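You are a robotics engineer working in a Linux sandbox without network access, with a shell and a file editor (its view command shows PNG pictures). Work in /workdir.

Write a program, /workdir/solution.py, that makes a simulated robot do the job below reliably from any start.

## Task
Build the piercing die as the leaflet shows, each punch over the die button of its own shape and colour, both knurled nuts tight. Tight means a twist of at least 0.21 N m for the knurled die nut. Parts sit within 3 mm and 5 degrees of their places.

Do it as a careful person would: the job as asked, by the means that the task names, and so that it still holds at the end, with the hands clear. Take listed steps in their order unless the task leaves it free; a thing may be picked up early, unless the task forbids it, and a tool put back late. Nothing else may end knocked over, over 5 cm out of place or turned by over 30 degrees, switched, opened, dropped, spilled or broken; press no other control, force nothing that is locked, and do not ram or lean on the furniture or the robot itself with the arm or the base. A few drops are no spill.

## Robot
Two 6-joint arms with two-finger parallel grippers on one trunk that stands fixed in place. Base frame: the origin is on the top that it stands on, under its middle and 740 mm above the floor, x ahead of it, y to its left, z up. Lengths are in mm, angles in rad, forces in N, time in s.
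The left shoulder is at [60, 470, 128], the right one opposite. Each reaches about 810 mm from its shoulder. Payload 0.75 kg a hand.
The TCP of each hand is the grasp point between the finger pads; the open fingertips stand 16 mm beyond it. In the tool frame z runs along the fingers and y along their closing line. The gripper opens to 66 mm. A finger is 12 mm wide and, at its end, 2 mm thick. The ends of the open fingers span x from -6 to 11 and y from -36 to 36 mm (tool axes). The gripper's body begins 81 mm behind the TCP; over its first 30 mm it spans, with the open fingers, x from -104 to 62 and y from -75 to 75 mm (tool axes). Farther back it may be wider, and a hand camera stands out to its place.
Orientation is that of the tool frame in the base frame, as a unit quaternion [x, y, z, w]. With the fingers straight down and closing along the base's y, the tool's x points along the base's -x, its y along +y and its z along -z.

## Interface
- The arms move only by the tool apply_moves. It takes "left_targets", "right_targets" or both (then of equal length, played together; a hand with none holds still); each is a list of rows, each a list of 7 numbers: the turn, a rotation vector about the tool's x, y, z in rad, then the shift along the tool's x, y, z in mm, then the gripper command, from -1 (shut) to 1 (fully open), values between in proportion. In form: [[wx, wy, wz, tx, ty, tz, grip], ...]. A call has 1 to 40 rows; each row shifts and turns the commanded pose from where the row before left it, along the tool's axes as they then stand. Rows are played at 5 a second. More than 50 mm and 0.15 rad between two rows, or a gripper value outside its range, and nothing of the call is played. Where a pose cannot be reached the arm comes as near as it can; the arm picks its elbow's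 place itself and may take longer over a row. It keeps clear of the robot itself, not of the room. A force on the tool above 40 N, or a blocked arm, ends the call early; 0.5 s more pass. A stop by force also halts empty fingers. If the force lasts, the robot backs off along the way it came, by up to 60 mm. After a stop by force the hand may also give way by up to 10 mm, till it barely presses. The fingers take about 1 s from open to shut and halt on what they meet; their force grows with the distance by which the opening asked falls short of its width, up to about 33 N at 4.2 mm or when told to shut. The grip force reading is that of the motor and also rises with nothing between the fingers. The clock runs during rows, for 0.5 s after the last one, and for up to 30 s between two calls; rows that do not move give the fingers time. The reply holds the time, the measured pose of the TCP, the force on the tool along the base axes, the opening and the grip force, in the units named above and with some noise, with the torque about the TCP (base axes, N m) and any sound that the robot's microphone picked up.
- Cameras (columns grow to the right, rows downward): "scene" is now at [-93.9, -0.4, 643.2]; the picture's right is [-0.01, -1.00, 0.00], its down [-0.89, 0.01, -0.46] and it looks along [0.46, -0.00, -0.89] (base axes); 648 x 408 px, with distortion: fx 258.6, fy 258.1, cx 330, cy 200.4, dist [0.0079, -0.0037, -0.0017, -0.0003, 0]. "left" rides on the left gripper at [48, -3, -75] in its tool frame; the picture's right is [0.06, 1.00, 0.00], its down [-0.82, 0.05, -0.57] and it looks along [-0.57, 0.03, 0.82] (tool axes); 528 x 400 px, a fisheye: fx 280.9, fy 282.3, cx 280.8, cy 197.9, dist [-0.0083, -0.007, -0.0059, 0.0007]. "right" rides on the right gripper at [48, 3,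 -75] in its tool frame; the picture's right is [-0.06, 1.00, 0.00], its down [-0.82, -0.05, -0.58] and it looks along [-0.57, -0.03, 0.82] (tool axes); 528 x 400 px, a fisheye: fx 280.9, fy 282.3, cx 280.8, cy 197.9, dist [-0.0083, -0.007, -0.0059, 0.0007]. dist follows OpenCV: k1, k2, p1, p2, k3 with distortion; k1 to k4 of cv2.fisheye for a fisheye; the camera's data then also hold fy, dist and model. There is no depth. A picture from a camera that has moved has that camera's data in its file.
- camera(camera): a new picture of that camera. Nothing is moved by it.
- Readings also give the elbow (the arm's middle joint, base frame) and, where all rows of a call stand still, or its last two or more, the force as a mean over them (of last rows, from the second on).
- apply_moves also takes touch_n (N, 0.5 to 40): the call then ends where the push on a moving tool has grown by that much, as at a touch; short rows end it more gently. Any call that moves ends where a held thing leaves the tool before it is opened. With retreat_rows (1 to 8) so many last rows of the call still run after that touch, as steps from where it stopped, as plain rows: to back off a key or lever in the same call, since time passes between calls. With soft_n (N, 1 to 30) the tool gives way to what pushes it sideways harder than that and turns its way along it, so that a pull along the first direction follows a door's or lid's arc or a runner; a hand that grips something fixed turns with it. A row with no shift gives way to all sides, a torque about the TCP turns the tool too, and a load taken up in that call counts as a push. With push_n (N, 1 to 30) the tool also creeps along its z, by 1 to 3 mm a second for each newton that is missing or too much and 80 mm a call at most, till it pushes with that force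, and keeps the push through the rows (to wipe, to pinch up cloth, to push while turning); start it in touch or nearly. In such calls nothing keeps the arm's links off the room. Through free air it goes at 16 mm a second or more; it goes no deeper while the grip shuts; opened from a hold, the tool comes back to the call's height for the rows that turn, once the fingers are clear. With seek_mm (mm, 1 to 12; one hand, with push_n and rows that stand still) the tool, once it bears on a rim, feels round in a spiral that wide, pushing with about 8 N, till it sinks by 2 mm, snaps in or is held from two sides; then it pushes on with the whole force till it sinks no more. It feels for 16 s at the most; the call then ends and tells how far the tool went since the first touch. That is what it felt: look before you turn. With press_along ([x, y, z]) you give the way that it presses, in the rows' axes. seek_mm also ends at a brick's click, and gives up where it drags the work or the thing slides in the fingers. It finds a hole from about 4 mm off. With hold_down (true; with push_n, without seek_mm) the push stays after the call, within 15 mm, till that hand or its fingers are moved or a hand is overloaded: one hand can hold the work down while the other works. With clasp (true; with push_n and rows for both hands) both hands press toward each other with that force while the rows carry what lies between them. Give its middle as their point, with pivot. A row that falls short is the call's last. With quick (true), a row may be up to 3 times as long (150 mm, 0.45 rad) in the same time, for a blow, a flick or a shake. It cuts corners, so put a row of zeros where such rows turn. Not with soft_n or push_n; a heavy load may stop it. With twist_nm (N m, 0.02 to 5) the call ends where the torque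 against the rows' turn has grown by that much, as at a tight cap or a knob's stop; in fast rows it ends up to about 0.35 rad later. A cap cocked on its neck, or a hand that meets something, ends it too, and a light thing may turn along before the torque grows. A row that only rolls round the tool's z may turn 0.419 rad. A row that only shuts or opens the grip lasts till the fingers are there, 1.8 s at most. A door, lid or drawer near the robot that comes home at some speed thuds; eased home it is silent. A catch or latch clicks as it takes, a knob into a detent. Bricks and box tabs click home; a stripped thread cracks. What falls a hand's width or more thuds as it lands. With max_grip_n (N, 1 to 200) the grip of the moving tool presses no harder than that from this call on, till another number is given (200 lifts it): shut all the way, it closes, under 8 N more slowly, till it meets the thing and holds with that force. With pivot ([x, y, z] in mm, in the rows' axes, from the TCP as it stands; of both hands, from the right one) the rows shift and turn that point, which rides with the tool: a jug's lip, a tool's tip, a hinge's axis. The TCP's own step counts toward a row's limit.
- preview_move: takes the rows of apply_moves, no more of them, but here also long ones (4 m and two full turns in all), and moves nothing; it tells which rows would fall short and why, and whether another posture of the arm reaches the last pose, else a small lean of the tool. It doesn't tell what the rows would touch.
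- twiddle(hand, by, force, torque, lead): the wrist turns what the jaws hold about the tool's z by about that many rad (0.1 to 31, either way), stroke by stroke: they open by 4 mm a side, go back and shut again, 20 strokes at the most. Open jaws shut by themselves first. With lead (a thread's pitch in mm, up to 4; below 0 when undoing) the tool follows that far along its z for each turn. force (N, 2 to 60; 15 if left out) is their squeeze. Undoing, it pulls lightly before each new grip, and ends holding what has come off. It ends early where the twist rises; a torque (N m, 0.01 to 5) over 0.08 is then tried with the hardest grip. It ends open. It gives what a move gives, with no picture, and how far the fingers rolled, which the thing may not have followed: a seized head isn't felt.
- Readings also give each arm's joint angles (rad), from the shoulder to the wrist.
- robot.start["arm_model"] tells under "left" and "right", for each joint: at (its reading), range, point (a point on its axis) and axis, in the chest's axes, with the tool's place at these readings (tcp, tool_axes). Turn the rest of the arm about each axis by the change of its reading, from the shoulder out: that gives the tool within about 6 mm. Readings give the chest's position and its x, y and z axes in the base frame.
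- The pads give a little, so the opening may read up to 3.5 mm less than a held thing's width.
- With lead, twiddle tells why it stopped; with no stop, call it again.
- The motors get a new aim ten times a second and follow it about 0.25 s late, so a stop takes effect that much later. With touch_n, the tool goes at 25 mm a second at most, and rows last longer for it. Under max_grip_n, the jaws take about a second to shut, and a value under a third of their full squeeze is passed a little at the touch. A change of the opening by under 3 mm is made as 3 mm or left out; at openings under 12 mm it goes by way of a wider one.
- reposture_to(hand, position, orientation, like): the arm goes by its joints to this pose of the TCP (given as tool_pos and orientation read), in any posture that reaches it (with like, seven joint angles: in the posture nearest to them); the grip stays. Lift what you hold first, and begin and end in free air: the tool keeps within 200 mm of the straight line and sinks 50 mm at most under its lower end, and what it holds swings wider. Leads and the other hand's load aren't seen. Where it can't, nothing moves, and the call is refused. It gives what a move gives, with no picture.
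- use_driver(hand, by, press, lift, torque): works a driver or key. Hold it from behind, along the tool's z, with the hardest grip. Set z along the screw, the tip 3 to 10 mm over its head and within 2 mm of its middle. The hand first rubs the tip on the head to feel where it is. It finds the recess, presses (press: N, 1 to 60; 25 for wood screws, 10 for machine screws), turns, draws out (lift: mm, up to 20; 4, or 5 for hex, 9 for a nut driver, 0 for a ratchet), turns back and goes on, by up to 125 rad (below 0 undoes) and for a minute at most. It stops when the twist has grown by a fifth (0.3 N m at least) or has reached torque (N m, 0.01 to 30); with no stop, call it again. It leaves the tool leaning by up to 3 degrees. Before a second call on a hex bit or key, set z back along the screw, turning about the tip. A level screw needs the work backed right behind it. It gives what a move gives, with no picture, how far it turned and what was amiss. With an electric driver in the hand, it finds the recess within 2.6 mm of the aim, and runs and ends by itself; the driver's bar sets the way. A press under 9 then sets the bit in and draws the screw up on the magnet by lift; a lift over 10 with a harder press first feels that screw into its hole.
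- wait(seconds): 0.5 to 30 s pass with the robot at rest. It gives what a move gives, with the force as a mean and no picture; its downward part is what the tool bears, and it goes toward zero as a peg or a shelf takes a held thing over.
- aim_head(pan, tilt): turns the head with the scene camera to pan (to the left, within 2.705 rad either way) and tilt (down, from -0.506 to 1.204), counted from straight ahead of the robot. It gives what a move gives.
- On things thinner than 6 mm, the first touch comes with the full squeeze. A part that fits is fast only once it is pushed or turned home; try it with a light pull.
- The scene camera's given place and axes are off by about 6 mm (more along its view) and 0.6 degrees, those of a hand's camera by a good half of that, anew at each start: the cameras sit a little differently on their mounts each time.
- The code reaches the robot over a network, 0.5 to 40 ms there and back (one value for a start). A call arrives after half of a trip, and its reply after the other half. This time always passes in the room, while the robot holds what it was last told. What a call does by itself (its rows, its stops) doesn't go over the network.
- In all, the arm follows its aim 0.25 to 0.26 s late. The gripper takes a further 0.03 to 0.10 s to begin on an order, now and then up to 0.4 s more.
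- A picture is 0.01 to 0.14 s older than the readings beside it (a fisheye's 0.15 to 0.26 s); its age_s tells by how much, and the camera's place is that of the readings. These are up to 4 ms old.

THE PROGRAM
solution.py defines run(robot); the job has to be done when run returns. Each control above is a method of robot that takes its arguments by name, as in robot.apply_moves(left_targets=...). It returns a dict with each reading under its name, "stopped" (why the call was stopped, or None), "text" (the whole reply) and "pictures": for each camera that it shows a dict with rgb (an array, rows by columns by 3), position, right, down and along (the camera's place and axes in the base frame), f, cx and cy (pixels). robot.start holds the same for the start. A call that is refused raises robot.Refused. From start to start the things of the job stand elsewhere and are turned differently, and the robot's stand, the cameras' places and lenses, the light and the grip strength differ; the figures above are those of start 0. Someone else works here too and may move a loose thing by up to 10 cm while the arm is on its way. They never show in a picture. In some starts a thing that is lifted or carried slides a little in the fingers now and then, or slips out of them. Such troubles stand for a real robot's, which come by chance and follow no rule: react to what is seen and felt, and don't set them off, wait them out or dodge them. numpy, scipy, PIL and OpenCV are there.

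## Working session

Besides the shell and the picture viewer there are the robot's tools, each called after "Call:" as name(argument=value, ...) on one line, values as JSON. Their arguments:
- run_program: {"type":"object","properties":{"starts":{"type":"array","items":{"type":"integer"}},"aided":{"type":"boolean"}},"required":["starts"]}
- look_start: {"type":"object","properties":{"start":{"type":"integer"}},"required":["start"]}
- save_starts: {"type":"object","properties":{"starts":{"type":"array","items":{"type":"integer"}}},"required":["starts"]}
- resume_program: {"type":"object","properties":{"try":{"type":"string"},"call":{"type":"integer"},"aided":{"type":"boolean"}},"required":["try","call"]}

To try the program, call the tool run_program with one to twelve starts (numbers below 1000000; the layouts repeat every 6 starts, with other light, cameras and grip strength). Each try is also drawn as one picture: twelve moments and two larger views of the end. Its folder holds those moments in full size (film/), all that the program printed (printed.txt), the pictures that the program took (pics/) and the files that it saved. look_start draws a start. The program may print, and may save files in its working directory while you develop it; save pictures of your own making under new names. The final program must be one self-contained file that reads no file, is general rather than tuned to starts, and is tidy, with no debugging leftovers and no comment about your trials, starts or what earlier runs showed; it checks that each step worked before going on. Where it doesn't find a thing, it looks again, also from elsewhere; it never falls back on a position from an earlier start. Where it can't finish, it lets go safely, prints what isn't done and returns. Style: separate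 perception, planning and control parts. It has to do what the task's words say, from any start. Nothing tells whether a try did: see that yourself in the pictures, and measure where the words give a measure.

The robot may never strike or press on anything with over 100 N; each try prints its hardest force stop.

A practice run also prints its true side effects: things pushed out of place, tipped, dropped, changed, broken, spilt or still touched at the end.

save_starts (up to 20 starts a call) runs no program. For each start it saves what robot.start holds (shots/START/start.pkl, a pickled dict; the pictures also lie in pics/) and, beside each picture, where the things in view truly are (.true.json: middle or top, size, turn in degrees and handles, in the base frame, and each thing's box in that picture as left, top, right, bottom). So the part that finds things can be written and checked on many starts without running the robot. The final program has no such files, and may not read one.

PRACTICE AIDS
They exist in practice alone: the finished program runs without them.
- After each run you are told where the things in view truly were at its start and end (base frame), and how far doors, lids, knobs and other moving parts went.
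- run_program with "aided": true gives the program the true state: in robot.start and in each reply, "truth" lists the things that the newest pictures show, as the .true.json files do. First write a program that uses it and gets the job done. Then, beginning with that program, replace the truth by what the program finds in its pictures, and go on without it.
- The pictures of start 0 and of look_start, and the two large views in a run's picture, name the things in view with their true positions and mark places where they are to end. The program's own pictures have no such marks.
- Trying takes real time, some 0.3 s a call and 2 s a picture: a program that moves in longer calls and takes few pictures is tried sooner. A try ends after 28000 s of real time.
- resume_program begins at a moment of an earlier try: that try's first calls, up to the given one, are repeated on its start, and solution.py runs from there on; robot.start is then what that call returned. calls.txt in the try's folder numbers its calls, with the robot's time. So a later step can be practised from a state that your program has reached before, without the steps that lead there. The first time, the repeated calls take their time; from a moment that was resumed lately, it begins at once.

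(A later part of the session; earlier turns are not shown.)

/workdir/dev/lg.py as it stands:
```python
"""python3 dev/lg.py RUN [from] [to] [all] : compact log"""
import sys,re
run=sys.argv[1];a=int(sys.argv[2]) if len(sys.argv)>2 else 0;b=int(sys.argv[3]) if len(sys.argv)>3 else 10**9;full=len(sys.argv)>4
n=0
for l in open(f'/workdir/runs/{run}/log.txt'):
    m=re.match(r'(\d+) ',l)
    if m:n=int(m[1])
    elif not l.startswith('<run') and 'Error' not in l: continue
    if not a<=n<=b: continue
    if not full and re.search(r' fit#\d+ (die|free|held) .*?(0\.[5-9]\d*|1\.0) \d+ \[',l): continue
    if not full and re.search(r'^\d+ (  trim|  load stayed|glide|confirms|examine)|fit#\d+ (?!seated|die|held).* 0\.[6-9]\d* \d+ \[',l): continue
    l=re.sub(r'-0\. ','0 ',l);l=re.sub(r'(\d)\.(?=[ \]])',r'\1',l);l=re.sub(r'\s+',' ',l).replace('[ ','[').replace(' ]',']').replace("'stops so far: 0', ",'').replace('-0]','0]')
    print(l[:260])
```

Call:
run_program(starts=[24,26,27,29], aided=true)

```text
start 24: the program ran to its end; ended at 4715 s after 3060 calls; force stops 0; side effects: none; picture: runs/029_start24/film.png
truly, at the start (base frame, mm): die pillar middle [70.0, -305.0, 56.0], turned 90.0 degrees; die pillar middle [70.0, -267.0, 56.0], turned 90.0 degrees; round die button middle [134.0, -205.0, 10.0], turned 123.0 degrees; diamond die button middle [208.0, -89.0, 10.0], turned 66.0 degrees; cross die button middle [173.0, -305.0, 10.0], turned 85.0 degrees; bronze stripper middle [289.0, -172.0, 5.0], turned 91.0 degrees; pillar spring middle [338.0, 41.0, 23.0], turned 91.0 degrees; pillar spring middle [279.0, 132.0, 23.0], turned 81.0 degrees; punch plate middle [198.0, 310.0, 23.0], turned 90.0 degrees; round piercing punch middle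 [70.0, -185.0, 30.0], turned 90.0 degrees; diamond piercing punch middle [70.0, -143.0, 30.0], turned 90.0 degrees; cross piercing punch middle [70.0, -227.0, 30.0], turned 90.0 degrees; top shoe middle [55.0, 223.0, 17.0], turned 61.0 degrees; knurled die nut middle [268.0, 208.0, 10.0], turned -95.0 degrees; knurled die nut middle [286.0, 266.0, 10.0], turned -121.0 degrees
truly, at the end (base frame, mm): die pillar middle [140.0, -35.0, 55.0], turned 81.0 degrees; die pillar middle [140.0, 135.0, 55.0], turned -60.0 degrees; bronze stripper middle [140.0, 50.0, 40.0], turned 90.0 degrees; pillar spring middle [140.0, -35.0, 45.0], turned 60.0 degrees; pillar spring middle [140.0, 135.0, 45.0], turned 64.0 degrees; punch plate middle [140.0, 51.0, 90.0], turned 90.0 degrees; round piercing punch middle [140.0, 17.0, 64.0], turned 123.0 degrees; diamond piercing punch middle [140.0, 51.0, 64.0], turned 90.0 degrees; cross piercing punch middle [-8.0, -74.0, 10.0], turned 0.0 degrees; top shoe middle [55.0, 223.0, 17.0], turned 61.0 degrees; knurled die nut middle [268.0, 208.0, 10.0], turned -95.0 degrees; knurled die nut middle [286.0, 266.0, 10.0], turned -121.0 degrees
Setback: the round punch has slipped out of the fingers.
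Setback: the diamond punch has slipped out of the fingers.
Setback: the diamond punch cannot be taken to its place from where it lay.
Setback: the diamond punch does not go in.
Setback: the diamond punch does not go in.
Setback: the diamond punch has slid too far in the fingers.
Setback: the diamond punch is not where it was.
Setback: the cross punch has slipped out of the fingers.
Setback: the cross punch is nowhere to be seen.
Setback: the cross punch is nowhere to be seen.
Setback: the cross punch is nowhere to be seen.
Setback: the cross punch is nowhere to be seen.
Setback: the cross punch is nowhere to be seen.
Giving up: the cross punch is nowhere to be seen.
Not done: fitting the cross punch, fitting the top shoe, fitting the nut, fitting the nut, tightening the nuts.
END 3060 5332s

start 26: the program ran to its end; ended at 1499 s after 650 calls; force stops 0; side effects: none; picture: runs/029_start26/film.png
truly, at the start (base frame, mm): die pillar middle [230.0, 355.0, 56.0], turned -90.0 degrees; die pillar middle [230.0, 317.0, 56.0], turned -90.0 degrees; round die button middle [163.0, 139.0, 10.0], turned -96.0 degrees; diamond die button middle [177.0, 193.0, 10.0], turned -79.0 degrees; cross die button middle [18.0, 322.0, 10.0], turned -57.0 degrees; bronze stripper middle [75.0, 268.0, 5.0], turned -95.0 degrees; pillar spring middle [69.0, 114.0, 23.0], turned -97.0 degrees; pillar spring middle [18.0, 115.0, 23.0], turned -87.0 degrees; punch plate middle [126.0, -244.0, 23.0], turned -78.0 degrees; round piercing punch middle [230.0, 235.0, 30.0], turned -90.0 degrees; diamond piercing punch middle [230.0, 193.0, 30.0], turned -90.0 degrees; cross piercing punch middle [230.0, 277.0, 30.0], turned -90.0 degrees; top shoe middle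 [277.0, -192.0, 17.0], turned -112.0 degrees; knurled die nut middle [-20.0, -106.0, 10.0], turned 52.0 degrees; knurled die nut middle [48.0, -305.0, 10.0], turned 84.0 degrees; leaflet middle [485.0, 66.0, 133.0], turned -96.0 degrees
truly, at the end (base frame, mm): die pillar middle [230.0, 355.0, 56.0], turned -90.0 degrees; die pillar middle [230.0, 317.0, 56.0], turned -90.0 degrees; round die button middle [163.0, 139.0, 10.0], turned -96.0 degrees; diamond die button middle [177.0, 193.0, 10.0], turned -79.0 degrees; cross die button middle [18.0, 322.0, 10.0], turned -57.0 degrees; bronze stripper middle [75.0, 268.0, 5.0], turned -95.0 degrees; pillar spring middle [69.0, 114.0, 23.0], turned -97.0 degrees; pillar spring middle [18.0, 115.0, 23.0], turned -87.0 degrees; punch plate middle [126.0, -244.0, 23.0], turned -78.0 degrees; round piercing punch middle [230.0, 235.0, 30.0], turned -90.0 degrees; diamond piercing punch middle [230.0, 193.0, 30.0], turned -90.0 degrees; cross piercing punch middle [230.0, 277.0, 30.0], turned -90.0 degrees; top shoe middle [277.0, -192.0, 17.0], turned -112.0 degrees; knurled die nut middle [-20.0, -106.0, 10.0], turned 52.0 degrees; knurled die nut middle [48.0, -305.0, 10.0], turned 84.0 degrees; screw carton middle [545.0, 460.0, 30.0], turned -85.0 degrees
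Setback: the pillar is not where it was.
Setback: the pillar is not where it was.
Setback: the pillar is not where it was.
Setback: the pillar is not where it was.
Setback: the pillar is not where it was.
Setback: the pillar is nowhere to be seen.
Giving up: the pillar is nowhere to be seen.
Not done: fitting the pillar, fitting the pillar, fitting the round button, fitting the diamond button, fitting the cross button, fitting the stripper, fitting the spring, fitting the spring, fitting the punch plate, fitting the round punch, fitting the diamond punch, fitting the cross punch, fitting the top shoe, fitting the nut, fitting the nut, tightening the nuts.
END 650 1546s

start 27: the program ran to its end; ended at 1420 s after 1284 calls; force stops 0; side effects: none; picture: runs/029_start27/film.png
truly, at the start (base frame, mm): die pillar middle [230.0, 355.0, 56.0], turned -90.0 degrees; die pillar middle [230.0, 317.0, 56.0], turned -90.0 degrees; round die button middle [58.0, 159.0, 10.0], turned -92.0 degrees; diamond die button middle [170.0, 209.0, 10.0], turned -110.0 degrees; cross die button middle [183.0, 268.0, 10.0], turned -85.0 degrees; bronze stripper middle [-21.0, 260.0, 5.0], turned -89.0 degrees; pillar spring middle [104.0, 166.0, 23.0], turned -75.0 degrees; pillar spring middle [71.0, 78.0, 23.0], turned -91.0 degrees; punch plate middle [147.0, -282.0, 23.0], turned -89.0 degrees; round piercing punch middle [230.0, 235.0, 30.0], turned -90.0 degrees; diamond piercing punch middle [230.0, 193.0, 30.0], turned -90.0 degrees; cross piercing punch middle [230.0, 277.0, 30.0], turned -90.0 degrees; top shoe middle [277.0, -211.0, 17.0], turned -76.0 degrees; knurled die nut middle [45.0, -101.0, 10.0], turned 76.0 degrees; knurled die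 nut middle [62.0, -266.0, 10.0], turned 110.0 degrees; screw carton middle [545.0, 460.0, 30.0], turned -85.0 degrees
truly, at the end (base frame, mm): die pillar middle [160.0, 85.0, 55.0], turned -75.0 degrees; die pillar middle [160.0, -85.0, 55.0], turned -120.0 degrees; bronze stripper middle [160.0, 0.0, 40.0], turned -90.0 degrees; pillar spring middle [160.0, 85.0, 45.0], turned -74.0 degrees; pillar spring middle [160.0, -85.0, 45.0], turned -90.0 degrees; punch plate middle [160.0, 1.0, 90.0], turned -90.0 degrees; round piercing punch middle [160.0, 34.0, 64.0], turned -105.0 degrees; diamond piercing punch middle [160.0, 1.0, 64.0], turned -90.0 degrees; cross piercing punch middle [160.0, -34.0, 64.0], turned -89.0 degrees; top shoe middle [277.0, -211.0, 17.0], turned -76.0 degrees; knurled die nut middle [45.0, -101.0, 10.0], turned 76.0 degrees; knurled die nut middle [62.0, -266.0, 10.0], turned 110.0 degrees; leaflet middle [474.0, 19.0, 133.0], turned -86.0 degrees
Setback: the cross punch has slipped out of the fingers.
END 1284 1998s

start 29: the program ran to its end; ended at 1848 s after 1400 calls; force stops 12, the hardest at 50 N; side effects: none; picture: runs/029_start29/film.png
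truly, at the start (base frame, mm): die pillar middle [230.0, 305.0, 56.0], turned -90.0 degrees; die pillar middle [230.0, 267.0, 56.0], turned -90.0 degrees; round die button middle [130.0, 223.0, 10.0], turned -88.0 degrees; diamond die button middle [165.0, 109.0, 10.0], turned -118.0 degrees; cross die button middle [172.0, 165.0, 10.0], turned -122.0 degrees; bronze stripper middle [34.0, 195.0, 5.0], turned -76.0 degrees; pillar spring middle [77.0, 63.0, 23.0], turned -88.0 degrees; pillar spring middle [44.0, -78.0, 23.0], turned -71.0 degrees; punch plate middle [147.0, -305.0, 23.0], turned -75.0 degrees; round piercing punch middle [230.0, 185.0, 30.0], turned -90.0 degrees; diamond piercing punch middle [230.0, 143.0, 30.0], turned -90.0 degrees; cross piercing punch middle [230.0, 227.0, 30.0], turned -90.0 degrees; top shoe middle [270.0, -261.0, 17.0], turned -104.0 degrees; knurled die nut middle [24.0, -179.0, 10.0], turned 85.0 degrees; knurled die nut middle [29.0, -316.0, 10.0], turned 109.0 degrees; leaflet middle [472.0, -13.0, 133.0], turned -85.0 degrees
truly, at the end (base frame, mm): die pillar middle [160.0, -135.0, 55.0], turned -95.0 degrees; die pillar middle [160.0, 35.0, 55.0], turned -117.0 degrees; round die button middle [160.0, -16.0, 22.0], turned -90.0 degrees; cross die button middle [160.0, -84.0, 23.0], turned 180.0 degrees; bronze stripper middle [160.0, -50.0, 40.0], turned -90.0 degrees; pillar spring middle [160.0, 35.0, 45.0], turned -162.0 degrees; pillar spring middle [159.0, -135.0, 45.0], turned 110.0 degrees; punch plate middle [159.0, -50.0, 90.0], turned -90.0 degrees; round piercing punch middle [159.0, -16.0, 64.0], turned -79.0 degrees; diamond piercing punch middle [160.0, -50.0, 64.0], turned -90.0 degrees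; cross piercing punch middle [159.0, -84.0, 64.0], turned 90.0 degrees; top shoe middle [270.0, -261.0, 17.0], turned -104.0 degrees; knurled die nut middle [24.0, -179.0, 10.0], turned 85.0 degrees; knurled die nut middle [29.0, -316.0, 10.0], turned 109.0 degrees; screw carton middle [545.0, 410.0, 30.0], turned -85.0 degrees; leaflet middle [530.0, -21.0, 133.0], turned -90.0 degrees
Setback: the pillar has slipped out of the fingers.
Setback: the pillar has slipped out of the fingers.
Setback: the round button is not where it was.
Setback: the round punch has slipped out of the fingers.
Setback: the diamond punch has slipped out of the fingers.
Setback: the diamond punch cannot be taken to its place from where it lay.
Setback: the cross punch has slipped out of the fingers.
Setback: the left arm was stopped: stopped in row 17 (left hand): the force on the tool passed its limit at 40 N (the readings are from after the stop); the commanded pose is now the measured one.
Setback: the left arm was stopped: stopped in row 9 (left hand): the force on the tool passed its limit at 40 N (the readings are from after the stop); the commanded pose is now the measured one.
Setback: the left arm was stopped: stopped in row 14 (left hand): the force on the tool passed its limit at 48 N (the readings are from after the stop); the commanded pose is now the measured one.
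END 1400 2200s
```

```bash
cd /workdir; ls; ls dev; wc -l src/*; python3 dev/lg.py 029_start26 | head -60 | cut -c1-220
```

```text
dev
pics
runs
shots
solution.py
src
src_018
start0
__pycache__
b004.pkl
build.py
bundle.py
cal1.py
cal2.py
cal_005_start0.pkl
cal_005_start4.pkl
die.pkl
ed.py
fit0.py
fits.py
fits2.py
geo0.py
hooks.py
index.pkl
index.py
kin0.py
land.py
last.py
lg.py
lib.py
meas1.py
meas2.py
meas3.py
mont.py
nuts.py
nuts2.py
p_creep.py
plotD.py
probe.py
regD.py
shapefit.py
stiff.py
stiff2.py
t_btn.py
t_cal.py
t_cands.py
t_col.py
t_disc.py
t_load.py
t_lying.py
t_parts.py
t_plan.py
t_pole.py
t_rack.py
t_search.py
t_search2.py
t_self.py
t_slip.py
t_sur.py
t_yaw.py
t_yaw2.py
t_yaw3.py
v004.pkl
v_sur.py
x_creep.py
x_drag.py
x_drop.py
x_drop2.py
x_dropall.py
x_retighten.py
x_self.py
xp.py
   129 src/00_head.py
   345 src/10_shapes.py
   234 src/20_perception.py
   226 src/25_survey.py
   214 src/30_arm.py
   263 src/35_world.py
   335 src/40_planning.py
   301 src/50_control.py
   402 src/55_skills.py
   244 src/60_job.py
  2693 total
32 pins [113.72 20.27] 
61 pins [223.27 45.72] 
61 CHECKPOINT fitting the pillar robot 81s real 99s 
61 costs [[1.7, 0.4], [2.1, 2.1]] 
64 leg pillar left final 0.4 [404.5 117 73 0 0 -142.3] 
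68 fit#15 pillar 0.41 124 [10.8 3.6 0.1 0 -0.1 0] 
68 SETBACK the pillar is not where it was 
71 CHECKPOINT fitting the pillar robot 114s real 145s 
75 TRUE [([230.0, 355.0, 56.0], -90.0, 0), ([230.0, 317.0, 56.0], -90.0, 0)] die [150 4.6 0 0 0 -90.7] 
76 fit#16 berth pillar 0.58 122 [-1.6 12.6 0 -0.8 0.1 0] 
76 search pillar [406 132 56] t0 m0.35 q0.63; 
80 fit#19 berth pillar 0.41 122 [9 -2.7 0 0.4 1 0] 
80 search pillar 
83 fit#20 die 0.0 0 [0 0 0 0 0 0] 
83 fit#21 berth pillar 0.48 122 [-5.3 7.1 0 0.5 -1.4 0] 
83 search pillar [402 126 56] t0 m0.29 q0.53; [409 95 41] t90 m0.07 q0.57; 
83 fit#22 search pillar 0.53 0 [-5.3 7.1 0 0 0 0] 
86 fit#24 berth pillar 0.4 124 [6.7 0.8 0 0.4 0.6 0] 
86 search pillar 
91 fit#26 berth pillar 0.41 117 [2.4 -12.7 -0.1 1.1 -0.8 0] 
91 search pillar 
96 fit#28 berth pillar 0.33 117 [10 8.5 0 -1.9 2.5 0] 
96 search pillar 
99 fit#30 berth pillar 0.36 69 [3.8 11.7 0 -0.6 0.3 0] 
99 search pillar 
104 fit#32 berth pillar 0.37 122 [-9.4 0.3 -0.2 0.6 -1.2 0] 
104 search pillar 
109 fit#34 berth pillar 0.4 122 [1.6 16.6 -0.2 -2.4 0 0] 
109 search pillar 
114 fit#36 berth pillar 0.0 0 [0 0 0 0 0 0] 
114 search pillar 
117 fit#38 berth pillar 0.46 93 [-7.6 5.9 0 -0.2 -0.2 0] 
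117 search pillar [400 125 56] t0 m0.27 q0.51; [412 113 43] t88 m0.10 q0.63; 
117 fit#39 search pillar 0.51 0 [-7.6 5.9 0 0 0 0] 
122 fit#41 berth pillar 0.0 0 [0 0 0 0 0 0] 
122 search pillar 
127 fit#43 berth pillar 0.34 77 [0 0.5 0 -0.3 0.1 0] 
127 search pillar 
132 fit#44 die 0.0 0 [0 0 0 0 0 0] 
132 fit#45 berth pillar 0.0 0 [0 0 0 0 0 0] 
132 search pillar 
135 fit#47 berth pillar 0.55 46 [-1.6 1.8 0 -0.3 -0.3 0] 
135 search pillar [406 121 56] t0 m0.33 q0.60; [411 112 42] t88 m0.14 q0.79; [411 113 42] t93 m0.13 q0.73; 
140 fit#50 berth pillar 0.0 0 [0 0 0 0 0 0] 
140 search pillar 
145 fit#51 die 0.0 0 [0 0 0 0 0 0] 
145 fit#52 berth pillar 0.51 74 [7.8 -4.7 0 0.4 0.7 0] 
145 search pillar [415 114 56] t0 m0.31 q0.56; 
145 fit#53 search pillar 0.56 0 [7.8 -4.7 0 0 0 0] 
150 fit#55 berth pillar 0.49 62 [-1.1 -1.6 0 0.1 -0.1 0] 
150 search pillar [406 117 56] t0 m0.29 q0.54; 
150 fit#56 search pillar 0.54 0 [-1.1 -1.6 0 0 0 0] 
155 search pillar [412 116 88] t0 m0.44 q0.78; [420 126 42] t92 m0.09 q0.85; [407 103 42] t92 m0.08 q0.78; [407 103 42] t88 m0.07 q0.78; 
160 fit#61 berth pillar 0.46 122 [1.3 2.3 0 0 0.2 0] 
160 search pillar [408 121 56] t0 m0.28 q0.51; 
160 fit#62 search pillar 0.51 0 [1.3 2.3 0 0 0 0] 
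165 search pillar [411 116 83] t0 m0.39 q0.70; [413 117 42] t92 m0.09 q0.64; 
168 fit#67 berth pillar 0.0 0 [0 0 0 0 0 0] 
168 search pillar 
171 fit#68 berth pillar 0.56 122 [-1.8 12.5 0 -0.8 0 0] Exception ignored on flushing sys.stdout:
BrokenPipeError: [Errno 32] Broken pipe
```

```bash
cd /workdir; cat src/00_head.py src/10_shapes.py
```

```text
"""Assemble the piercing die with two soft arms, guided by their cameras.

Lengths are in mm and angles in rad.  A pose is a 4 x 4 matrix, a twist is a
shift followed by a rotation vector.  The die's frame has x along the base
(round station at -x, cross station at +x), the stripper pins at -y and its
origin on the table.

Sections: geometry, part models, perception, arm model, planning, control, job.
"""
from collections import Counter, namedtuple
from contextlib import suppress
from functools import cached_property, lru_cache
from itertools import islice, permutations, product

import cv2
import numpy as np
from scipy.ndimage import gaussian_filter1d
from scipy.spatial import ConvexHull

DEG = np.pi / 180
UP = np.array([0.0, 0.0, 1.0])


class Setback(Exception):
    """A step did not work out; it may be tried again."""


# ================================================================= geometry

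def frame(rotation=None, position=(0, 0, 0)):
    pose = np.eye(4)
    if rotation is not None:
        pose[:3, :3] = rotation
    pose[:3, 3] = position
    return pose


def rotation_of(vector):
    return cv2.Rodrigues(np.array(vector, float))[0]


def vector_of(rotation):
    skew = np.array([rotation[2, 1] - rotation[1, 2], rotation[0, 2] - rotation[2, 0],
                     rotation[1, 0] - rotation[0, 1]]) / 2
    sine, cosine = np.linalg.norm(skew), (np.trace(rotation) - 1) / 2
    if sine > 1e-4:
        return skew / sine * np.arctan2(sine, cosine)
    return skew if cosine > 0 else cv2.Rodrigues(np.array(rotation))[0].ravel()


def nearest_rotation(matrix):
    left, _, right = np.linalg.svd(matrix)
    return left @ right


def quaternion_rotation(quaternion):
    axis, sine = np.array(quaternion[:3], float), np.linalg.norm(quaternion[:3])
    return rotation_of(axis * 2 * np.arctan2(sine, quaternion[3]) / max(sine, 1e-12))


def rotation_quaternion(rotation):
    vector = vector_of(rotation)
    angle = np.linalg.norm(vector)
    return [*(vector * np.sin(angle / 2) / max(angle, 1e-12)).tolist(), float(np.cos(angle / 2))]


def shift(x=0.0, y=0.0, z=0.0):
    return frame(position=(x, y, z))


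def turn(x=0.0, y=0.0, z=0.0):
    return frame(rotation_of((x, y, z)))


def planar(x, y, yaw=0.0, z=0.0):
    return frame(rotation_of((0, 0, yaw)), (x, y, z))


def invert(pose):
    return frame(pose[:3, :3].T, -pose[:3, :3].T @ pose[:3, 3])


def carry(pose, points):
    return np.asarray(points, float) @ pose[:3, :3].T + pose[:3, 3]


def from_twist(twist):
    return frame(rotation_of(twist[3:]), twist[:3])


def to_twist(pose):
    return np.r_[pose[:3, 3], vector_of(pose[:3, :3])]


def about(pivot, twist):
    """The motion that applies a twist in the axes of a pivot frame."""
    return pivot @ from_twist(twist) @ invert(pivot)


def adjoint(pose):
    """Maps small twists from a frame's own axes to its parent's."""
    rotation, (x, y, z) = pose[:3, :3], pose[:3, 3]
    matrix = np.zeros((6, 6))
    matrix[:3, :3] = matrix[3:, 3:] = rotation
    matrix[:3, 3:] = np.array([[0, -z, y], [z, 0, -x], [-y, x, 0]]) @ rotation
    return matrix


def heading(pose):
    """The turn about the vertical, read from the y axis so that a lean does not matter."""
    return np.arctan2(-pose[0, 1], pose[1, 1])


def tilt(pose):
    return np.arccos(np.clip(pose[2, 2], -1, 1))


def wrap(angle, period=2 * np.pi):
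    return (angle + period / 2) % period - period / 2


def distance(first, second):
    return float(np.linalg.norm(first[:3, 3] - second[:3, 3]))


def spread(across, up, lean, yaw):
    """Covariance of a twist from its standard deviations."""
    return np.diag(np.array([across, across, up, lean, lean, yaw]) ** 2 + 1e-10)


# ============================================================== part models

BASE_TOP, BLOCK_TOP, PIN_TOP = 22.0, 35.0, 50.0
STATION_X = {'round': -34.0, 'diamond': 0.0, 'cross': 34.0}
PILLAR_X, STUD_X, PIN_X, PIN_Y = 85.0, 58.0, 58.0, -10.0
BEVEL = 0.6
TIP_X, TIP_Z = 3.4, 16.0


def rectangle(length, width, corner=0.0, x=0.0, y=0.0):
    a, b = length / 2, width / 2
    half = [(a, corner - b), (a, b - corner), (a - corner, b), (corner - a, b)] if corner \
        else [(a, -b), (a, b)]
    return np.vstack([half, -np.array(half)]) + (x, y)


def polygon(diameter, sides, x=0.0, y=0.0, phase=0.0):
    angles = phase + np.arange(sides) * 2 * np.pi / sides
    return np.c_[np.cos(angles), np.sin(angles)] * diameter / 2 + (x, y)


def cross(span, arm, x=0.0):
    a, b = span / 2, arm / 2
    half = [(a, -b), (a, b), (b, b), (b, a), (-b, a), (-b, b)]
    return np.vstack([half, -np.array(half)]) + (x, 0)


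Solid = namedtuple('Solid', 'normals offsets centre radius corners')
Edges = namedtuple('Edges', 'points tangents rises labels')


def convex(corners):
    """The convex solid that has these corners."""
    corners = np.asarray(corners, float)
    planes = np.unique(np.round(ConvexHull(corners).equations, 5) + 0.0, axis=0)
    centre = (corners.min(0) + corners.max(0)) / 2
    return Solid(planes[:, :3], -planes[:, 3], centre, np.linalg.norm(corners - centre, axis=1).max(), corners)


class Shape:
    """The visible edges of a thing, true to within its roughness, and the convex solids that it fills."""

    def __init__(self, spacing=1.5, most_per_line=200, roughness=0.0):
        self.spacing, self.most_per_line, self.roughness = spacing, most_per_line, roughness
        self.pieces, self.rods, self.solids = [], [], []

    def _add(self, points, tangents, rise, label):
        count = len(points)
        self.pieces.append(Edges(points, tangents, np.full(count, float(rise)), np.full(count, label)))

    def line(self, start, end, rise=0.0, label='edge'):
        """A straight edge; rise is the height of a parallel edge that may be taken for it."""
        start, end = np.array(start, float), np.array(end, float)
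        length = np.linalg.norm(end - start)
        count = int(np.clip((length - 2) / self.spacing, 1, self.most_per_line))
        along = (1 + (length - 2) * (np.arange(count) + 0.5) / count) / length
        self._add(start + along[:, None] * (end - start),
                  np.tile((end - start) / length, (count, 1)), rise, label)

    def outline(self, corners, z, rise=0.0, label='edge'):
        for start, end in zip(corners, np.roll(corners, -1, 0)):
            self.line((*start, z), (*end, z), rise, label)

    def rim(self, diameter, z, x=0.0, y=0.0, rise=0.0, label='edge'):
        count = max(12, int(np.pi * diameter / self.spacing))
        ring = polygon(2, count)
        self._add(np.c_[ring * diameter / 2 + (x, y), np.full(count, z)],
                  np.c_[-ring[:, 1], ring[:, 0], np.zeros(count)], rise, label)

    def fill(self, corners, low, high):
        self.hull([(*corner, z) for corner in corners for z in (low, high)])

    def hull(self, corners):
        self.solids.append(convex(corners))

    def block(self, corners, low, high, uprights=True, label='edge'):
        self.outline(corners, high, label=label)
        self.outline(corners, low, high - low, label)
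        self.fill(corners, low, high)
        for corner in corners if uprights else ():
            self.line((*corner, low), (*corner, high), label=label)

    def plate(self, length, width, corner, height):
        """A slab with cut corners and a bevel round its top."""
        top = rectangle(length - 2 * BEVEL, width - 2 * BEVEL, corner)
        self.outline(top, height)
        self.outline(rectangle(length, width, corner), 1.5, height)
        self.fill(top, 0, height - BEVEL)

    def rod(self, diameter, low, high, x=0.0, y=0.0, top=None, foot=None, label='edge'):
        """A cylinder; top and foot are the diameters of its end faces, 0 if they don't show."""
        top, foot = (diameter if end is None else end for end in (top, foot))
        if top:
            self.rim(top, high, x, y, label=label)
        if foot:
            self.rim(foot, low, x, y, high - low, label)
        self.rods.append((x, y, diameter / 2, low, high, label))
        self.fill(polygon(diameter, 16, x, y), low, high)

    def station(self, kind, z, x=0.0, play=0.0):
        """The opening that a punch goes through."""
        if kind == 'round':
            self.rim(14.8 + play, z, x, label=kind)
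        elif kind == 'diamond':
            self.outline(polygon(18.6 + 1.4 * play, 4, x), z, label=kind)
        else:
            self.outline(cross(16.7 + play, 8.2 + play, x), z, label=kind)

    @cached_property
    def fixed_edges(self):
        return Edges(*(np.concatenate(column) for column in zip(*self.pieces)))

    def edges(self, eye):
        """All edges, with the outlines of the cylinders as they look from eye."""
        pieces = [self.fixed_edges]
        for x, y, radius, low, high, label in self.rods:
            away = max(np.hypot(eye[0] - x, eye[1] - y), 1.001 * radius)
            bearing = np.arctan2(eye[1] - y, eye[0] - x)
            heights = np.arange(low + 1.5, high - 1, self.spacing)
            count = len(heights)
            for angle in bearing + np.arccos(radius / away) * np.array([-1, 1]):
                foot = (x + radius * np.cos(angle), y + radius * np.sin(angle))
                pieces.append(Edges(np.c_[np.tile(foot, (count, 1)), heights], np.tile(UP, (count, 1)),
                                    np.zeros(count), np.full(count, label)))
        return Edges(*(np.concatenate(column) for column in zip(*pieces)))

    @cached_property
    def corners(self):
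        return np.vstack([solid.corners for solid in self.solids])

    @cached_property
    def bounds(self):
        return self.corners.min(0), self.corners.max(0)

    @property
    def middle(self):
        return np.mean(self.bounds, 0)

    @property
    def height(self):
        return self.bounds[1][2]

    @property
    def core(self):
        """Points along the shape's longest way through."""
        size = np.ptp(self.corners, axis=0)
        return self.middle + np.outer(np.linspace(-0.42, 0.42, 10), size * (size == size.max()))


def base_shape():
    shape = Shape(2.0)
    shape.plate(216.6, 96.2, 7.7, BASE_TOP)
    for x in STATION_X.values():
        shape.outline(rectangle(25.9, 25.9, x=x), BASE_TOP, label='pocket')
    for side in (-1, 1):
        shape.rim(17, BASE_TOP, side * PILLAR_X, label='bore')
        shape.block(rectangle(13.3, 41.5, x=side * 58.2), BASE_TOP, BLOCK_TOP)
        shape.rim(5.7, PIN_TOP - 0.4, side * PIN_X, PIN_Y, label='pin')
        shape.fill(polygon(7, 8, side * PIN_X, PIN_Y), BLOCK_TOP, PIN_TOP - 0.4)
        for y in (-35.1, 35.1):
            shape.block(polygon(12.6, 6, side * 94.2, y, np.pi / 2), BASE_TOP, BASE_TOP + 2, False, 'bolt')
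    return shape


def rack_shape():
    shape = Shape(2.0)
    shape.plate(202, 39.4, 3.0, 33)
    for side in (-1, 1):
        shape.block(rectangle(16, 38, x=side * 109), 0, 4, False)
    return shape


def pillar_shape():
    shape = Shape()
    shape.rod(15.9, 1.5, 99.6, top=0)
    shape.rim(15.9, 99.6, rise=2)
    shape.rim(13.8, 101.4)
    shape.fill(polygon(13.8, 12), 0, 101.4)
    return shape


def button_shape(kind):
    shape = Shape(1.2)
    shape.block(rectangle(24.2, 24.2), 0.4, 19)
    shape.station(kind, 19, play=-0.8)
    return shape


def stripper_shape():
    shape = Shape(1.5, 36)
    shape.plate(132.3, 42, 3.7, 10)
    for kind, x in STATION_X.items():
        shape.station(kind, 9.8, x, -0.8)
    for side in (-1, 1):
        shape.rim(8.3, 9.8, side * PIN_X, PIN_Y, label='pin')
    return shape


def spring_shape():
    shape = Shape(1.2, roughness=0.4)
    shape.rod(26.6, 1.8, 43.3)
    shape.rim(16.2, 43.3, label='bore')
    return shape


def punch_plate_shape():
    shape = Shape(1.5, 44)
    shape.plate(202.3, 40, 5.6, 12)
    for kind, x in STATION_X.items():
        shape.station(kind, 12.4, x, 0.6)
    for side in (-1, 1):
        shape.rim(16.2, 11.6, side * PILLAR_X, label='bore')
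        shape.rod(7.6, 12, 46.5, side * STUD_X, top=6, foot=0, label='stud')
    return shape


def punch_shape(kind):
    shape = Shape(1.0)
    shape.rod(22, 40, 50, top=21.5)
    if kind == 'round':
        shape.rod(13, 0, 40, top=0, label='shank')
    else:
        shape.block(polygon(16.1, 4) if kind == 'diamond' else rectangle(15, 6.4), 0, 40, label='shank')
    if kind == 'cross':
        shape.block(rectangle(6.4, 15), 0, 40, label='shank')
    return shape


def shoe_shape():
    shape = Shape(1.2, 36)
    shape.plate(202.3, 40, 5.6, 12)
    for side in (-1, 1):
        shape.rim(16.2, 11.3, side * PILLAR_X, label='bore')
        shape.rim(9.2, 11.3, side * STUD_X, label='bore')
    shape.rod(18.4, 12, 31.5)
    shape.rim(16.8, 32.6)
    return shape


def nut_shape():
    shape = Shape(1.2, roughness=0.15)
    shape.rod(27.4, 7.5, 19)
    shape.rim(8.6, 19, label='bore')
    shape.rod(18, 0, 7.5, top=0)
    return shape


def robot_shape(shoulders):
    """The head's pole and the feet of the arms."""
    shape = Shape()
    shape.fill(polygon(104, 16), 0, 40)
    shape.fill(rectangle(72, 72), 0, 80)
    shape.hull([(x, y, 0) for x in (-26, 26) for y in (-24, 24)]
               + [(x, y, 400) for x in (-120, -45) for y in (-20, 20)])
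    for x, y, _ in shoulders:
        shape.fill(rectangle(204, 204, 58, x, y), 0, 22)
        shape.fill(polygon(160, 16, x, y), 0, 170)
        shape.fill(rectangle(150, 110, x=x - 125, y=y), 0, 90)
    return shape


@lru_cache(maxsize=128)
def finger_shape(gap):
    """Both fingers in the tool's frame; the solids are a little oversize."""
    shape = Shape()
    for side in (-1, 1):
        def at(x, y, z):
            return (x + TIP_X, side * (y + gap / 2), z)
        shape.line(at(2, 0, 16), at(-5, 0, 16.4))
        shape.line(at(-5, 0, 16.4), at(-25.5, 5.6, -40))
        shape.line(at(4.9, 1.7, 16), at(12, 17.5, -20))
        shape.hull([at(x, y, 17) for x in (-6, 6) for y in (-0.5, 2.7)]
                   + [at(x, y, -22) for x in (-20, 13.5) for y in (3.2, 19.5)]
                   + [at(x, y, -38) for x in (-26, 17) for y in (4.8, 23)])
        shape.hull([at(x, y, -38) for x in (-26, 20) for y in (4.8, 24)]
                   + [at(x, y, z) for x in (-31, 30) for y in (5.5, 27) for z in (-46, -62)])
    return shape


def toppled(degrees, height, spin=0.0):
    """The pose of a part that has fallen over, with the middle of its foot at that height."""
    return shift(z=height) @ turn(y=degrees * DEG) @ turn(z=spin * DEG)


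# turns: how many equal positions a kind has about its upright axis, 0 for any.
# closings: in how many directions the jaws can close on it, 0 for any.
# width: how wide it is where the fingers take it.  tips: how high above its foot they may end, the best first.
# falls: how it may come to lie.  reversible: whether either end may be its top.
class Kind(namedtuple('Kind', 'name shape tint turns closings width tips mass falls reversible',
                      defaults=(0, (), 0, (), False))):
    @property
    def long(self):
        return self.closings == 2

    @property
    def tall(self):
        return self.tips[0] > 20

    @property
    def keyed(self):
        """Whether it is round where it is held, yet fits only when turned the right way."""
        return bool(self.turns) and not self.closings


BASE = Kind('die base', base_shape(), 'light', 1, 0)
RACK = Kind('rack', rack_shape(), 'cream', 2, 0)
PILLAR = Kind('pillar', pillar_shape(), 'metal', 0, 0, 16, (52, 68, 84), 0.15, [toppled(90, 8)], True)
STRIPPER = Kind('stripper', stripper_shape(), 'bronze', 1, 2, 42, (2,), 0.2)
SPRING = Kind('spring', spring_shape(), 'red', 0, 0, 27, (27,), 0.05, [toppled(90, 13.5)], True)
PLATE = Kind('punch plate', punch_plate_shape(), 'light', 1, 2, 40, (2.2,), 0.3)
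SHOE = Kind('top shoe', shoe_shape(), 'blue', 2, 2, 40, (2.2,), 0.3)
NUT = Kind('nut', nut_shape(), 'dark', 0, 0, 27.5, (4,), 0.04, [toppled(90, 13.8), toppled(180, 19)])
STATION_TINTS = {'round': 'yellow', 'diamond': 'dark', 'cross': 'blue'}
PUNCH_FALLS = {'round': [toppled(84, 6.8)], 'diamond': [toppled(83, 6.1, 45)],
               'cross': [toppled(85.5, 7.9), toppled(85.5, 8.1, 45)]}
BUTTONS = {name: Kind(name + ' button', button_shape(name), tint, 4, 4, 24, (8.5,), 0.05, [toppled(90, 12)], True)
           for name, tint in STATION_TINTS.items()}
PUNCHES = {name: Kind(name + ' punch', punch_shape(name), tint, 0 if name == 'round' else 4, 0, 22, (42,), 0.05,
                      PUNCH_FALLS[name]) for name, tint in STATION_TINTS.items()}
RACK_SOCKETS = [shift(x, 0, 5) for x in (-81, -41, 0, 41, 81)]

# place: where a part ends, in the die's frame.  entry: how far above that it first engages.
# release: how far above that it is let go, to be pressed or screwed home.  doubt: how well the place is known.
Seat = namedtuple('Seat', 'kind place entry release doubt', defaults=(0, 1))
SIDES = (-1, 1)
STEPS = [
    [Seat(PILLAR, shift(side * PILLAR_X, 0, 4), 18) for side in SIDES],
    [Seat(BUTTONS[name], shift(x, 0, 12), 10, 4) for name, x in STATION_X.items()],
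    [Seat(STRIPPER, shift(0, 0, BLOCK_TOP), 15)],
    [Seat(SPRING, shift(side * PILLAR_X, 0, BASE_TOP), 83) for side in SIDES],
    [Seat(PLATE, shift(0, 0, 67), 38)],
    [Seat(PUNCHES[name], shift(x, 0, 39), 40) for name, x in STATION_X.items()],
    [Seat(SHOE, shift(0, 0, 89), 24)],
    [Seat(NUT, shift(side * STUD_X, 0, 101), 12, 9) for side in SIDES],
]

# Twists are read from the wrist's motor, so they include its own friction.
STIFF_TWIST, LEAST_TWIST, SNUG_TWIST, FIRM_TWIST = 0.3, 0.33, 0.36, 0.43
# The nuts are done up in turn, so that the shoe stays level: the one most of its way, the other until it
# bears and back a little, then both hard.  run: how far a nut is turned at most.  ease: how far back again.
Tightening = namedtuple('Tightening', 'seat twist run ease', defaults=(FIRM_TWIST, 90, 0))
FIRST_NUT, SECOND_NUT = STEPS[-1]
TIGHTENINGS = [Tightening(FIRST_NUT, SNUG_TWIST, 27, 3.5), Tightening(SECOND_NUT, SNUG_TWIST, ease=3.5),
               Tightening(FIRST_NUT), Tightening(SECOND_NUT), Tightening(FIRST_NUT)]
```

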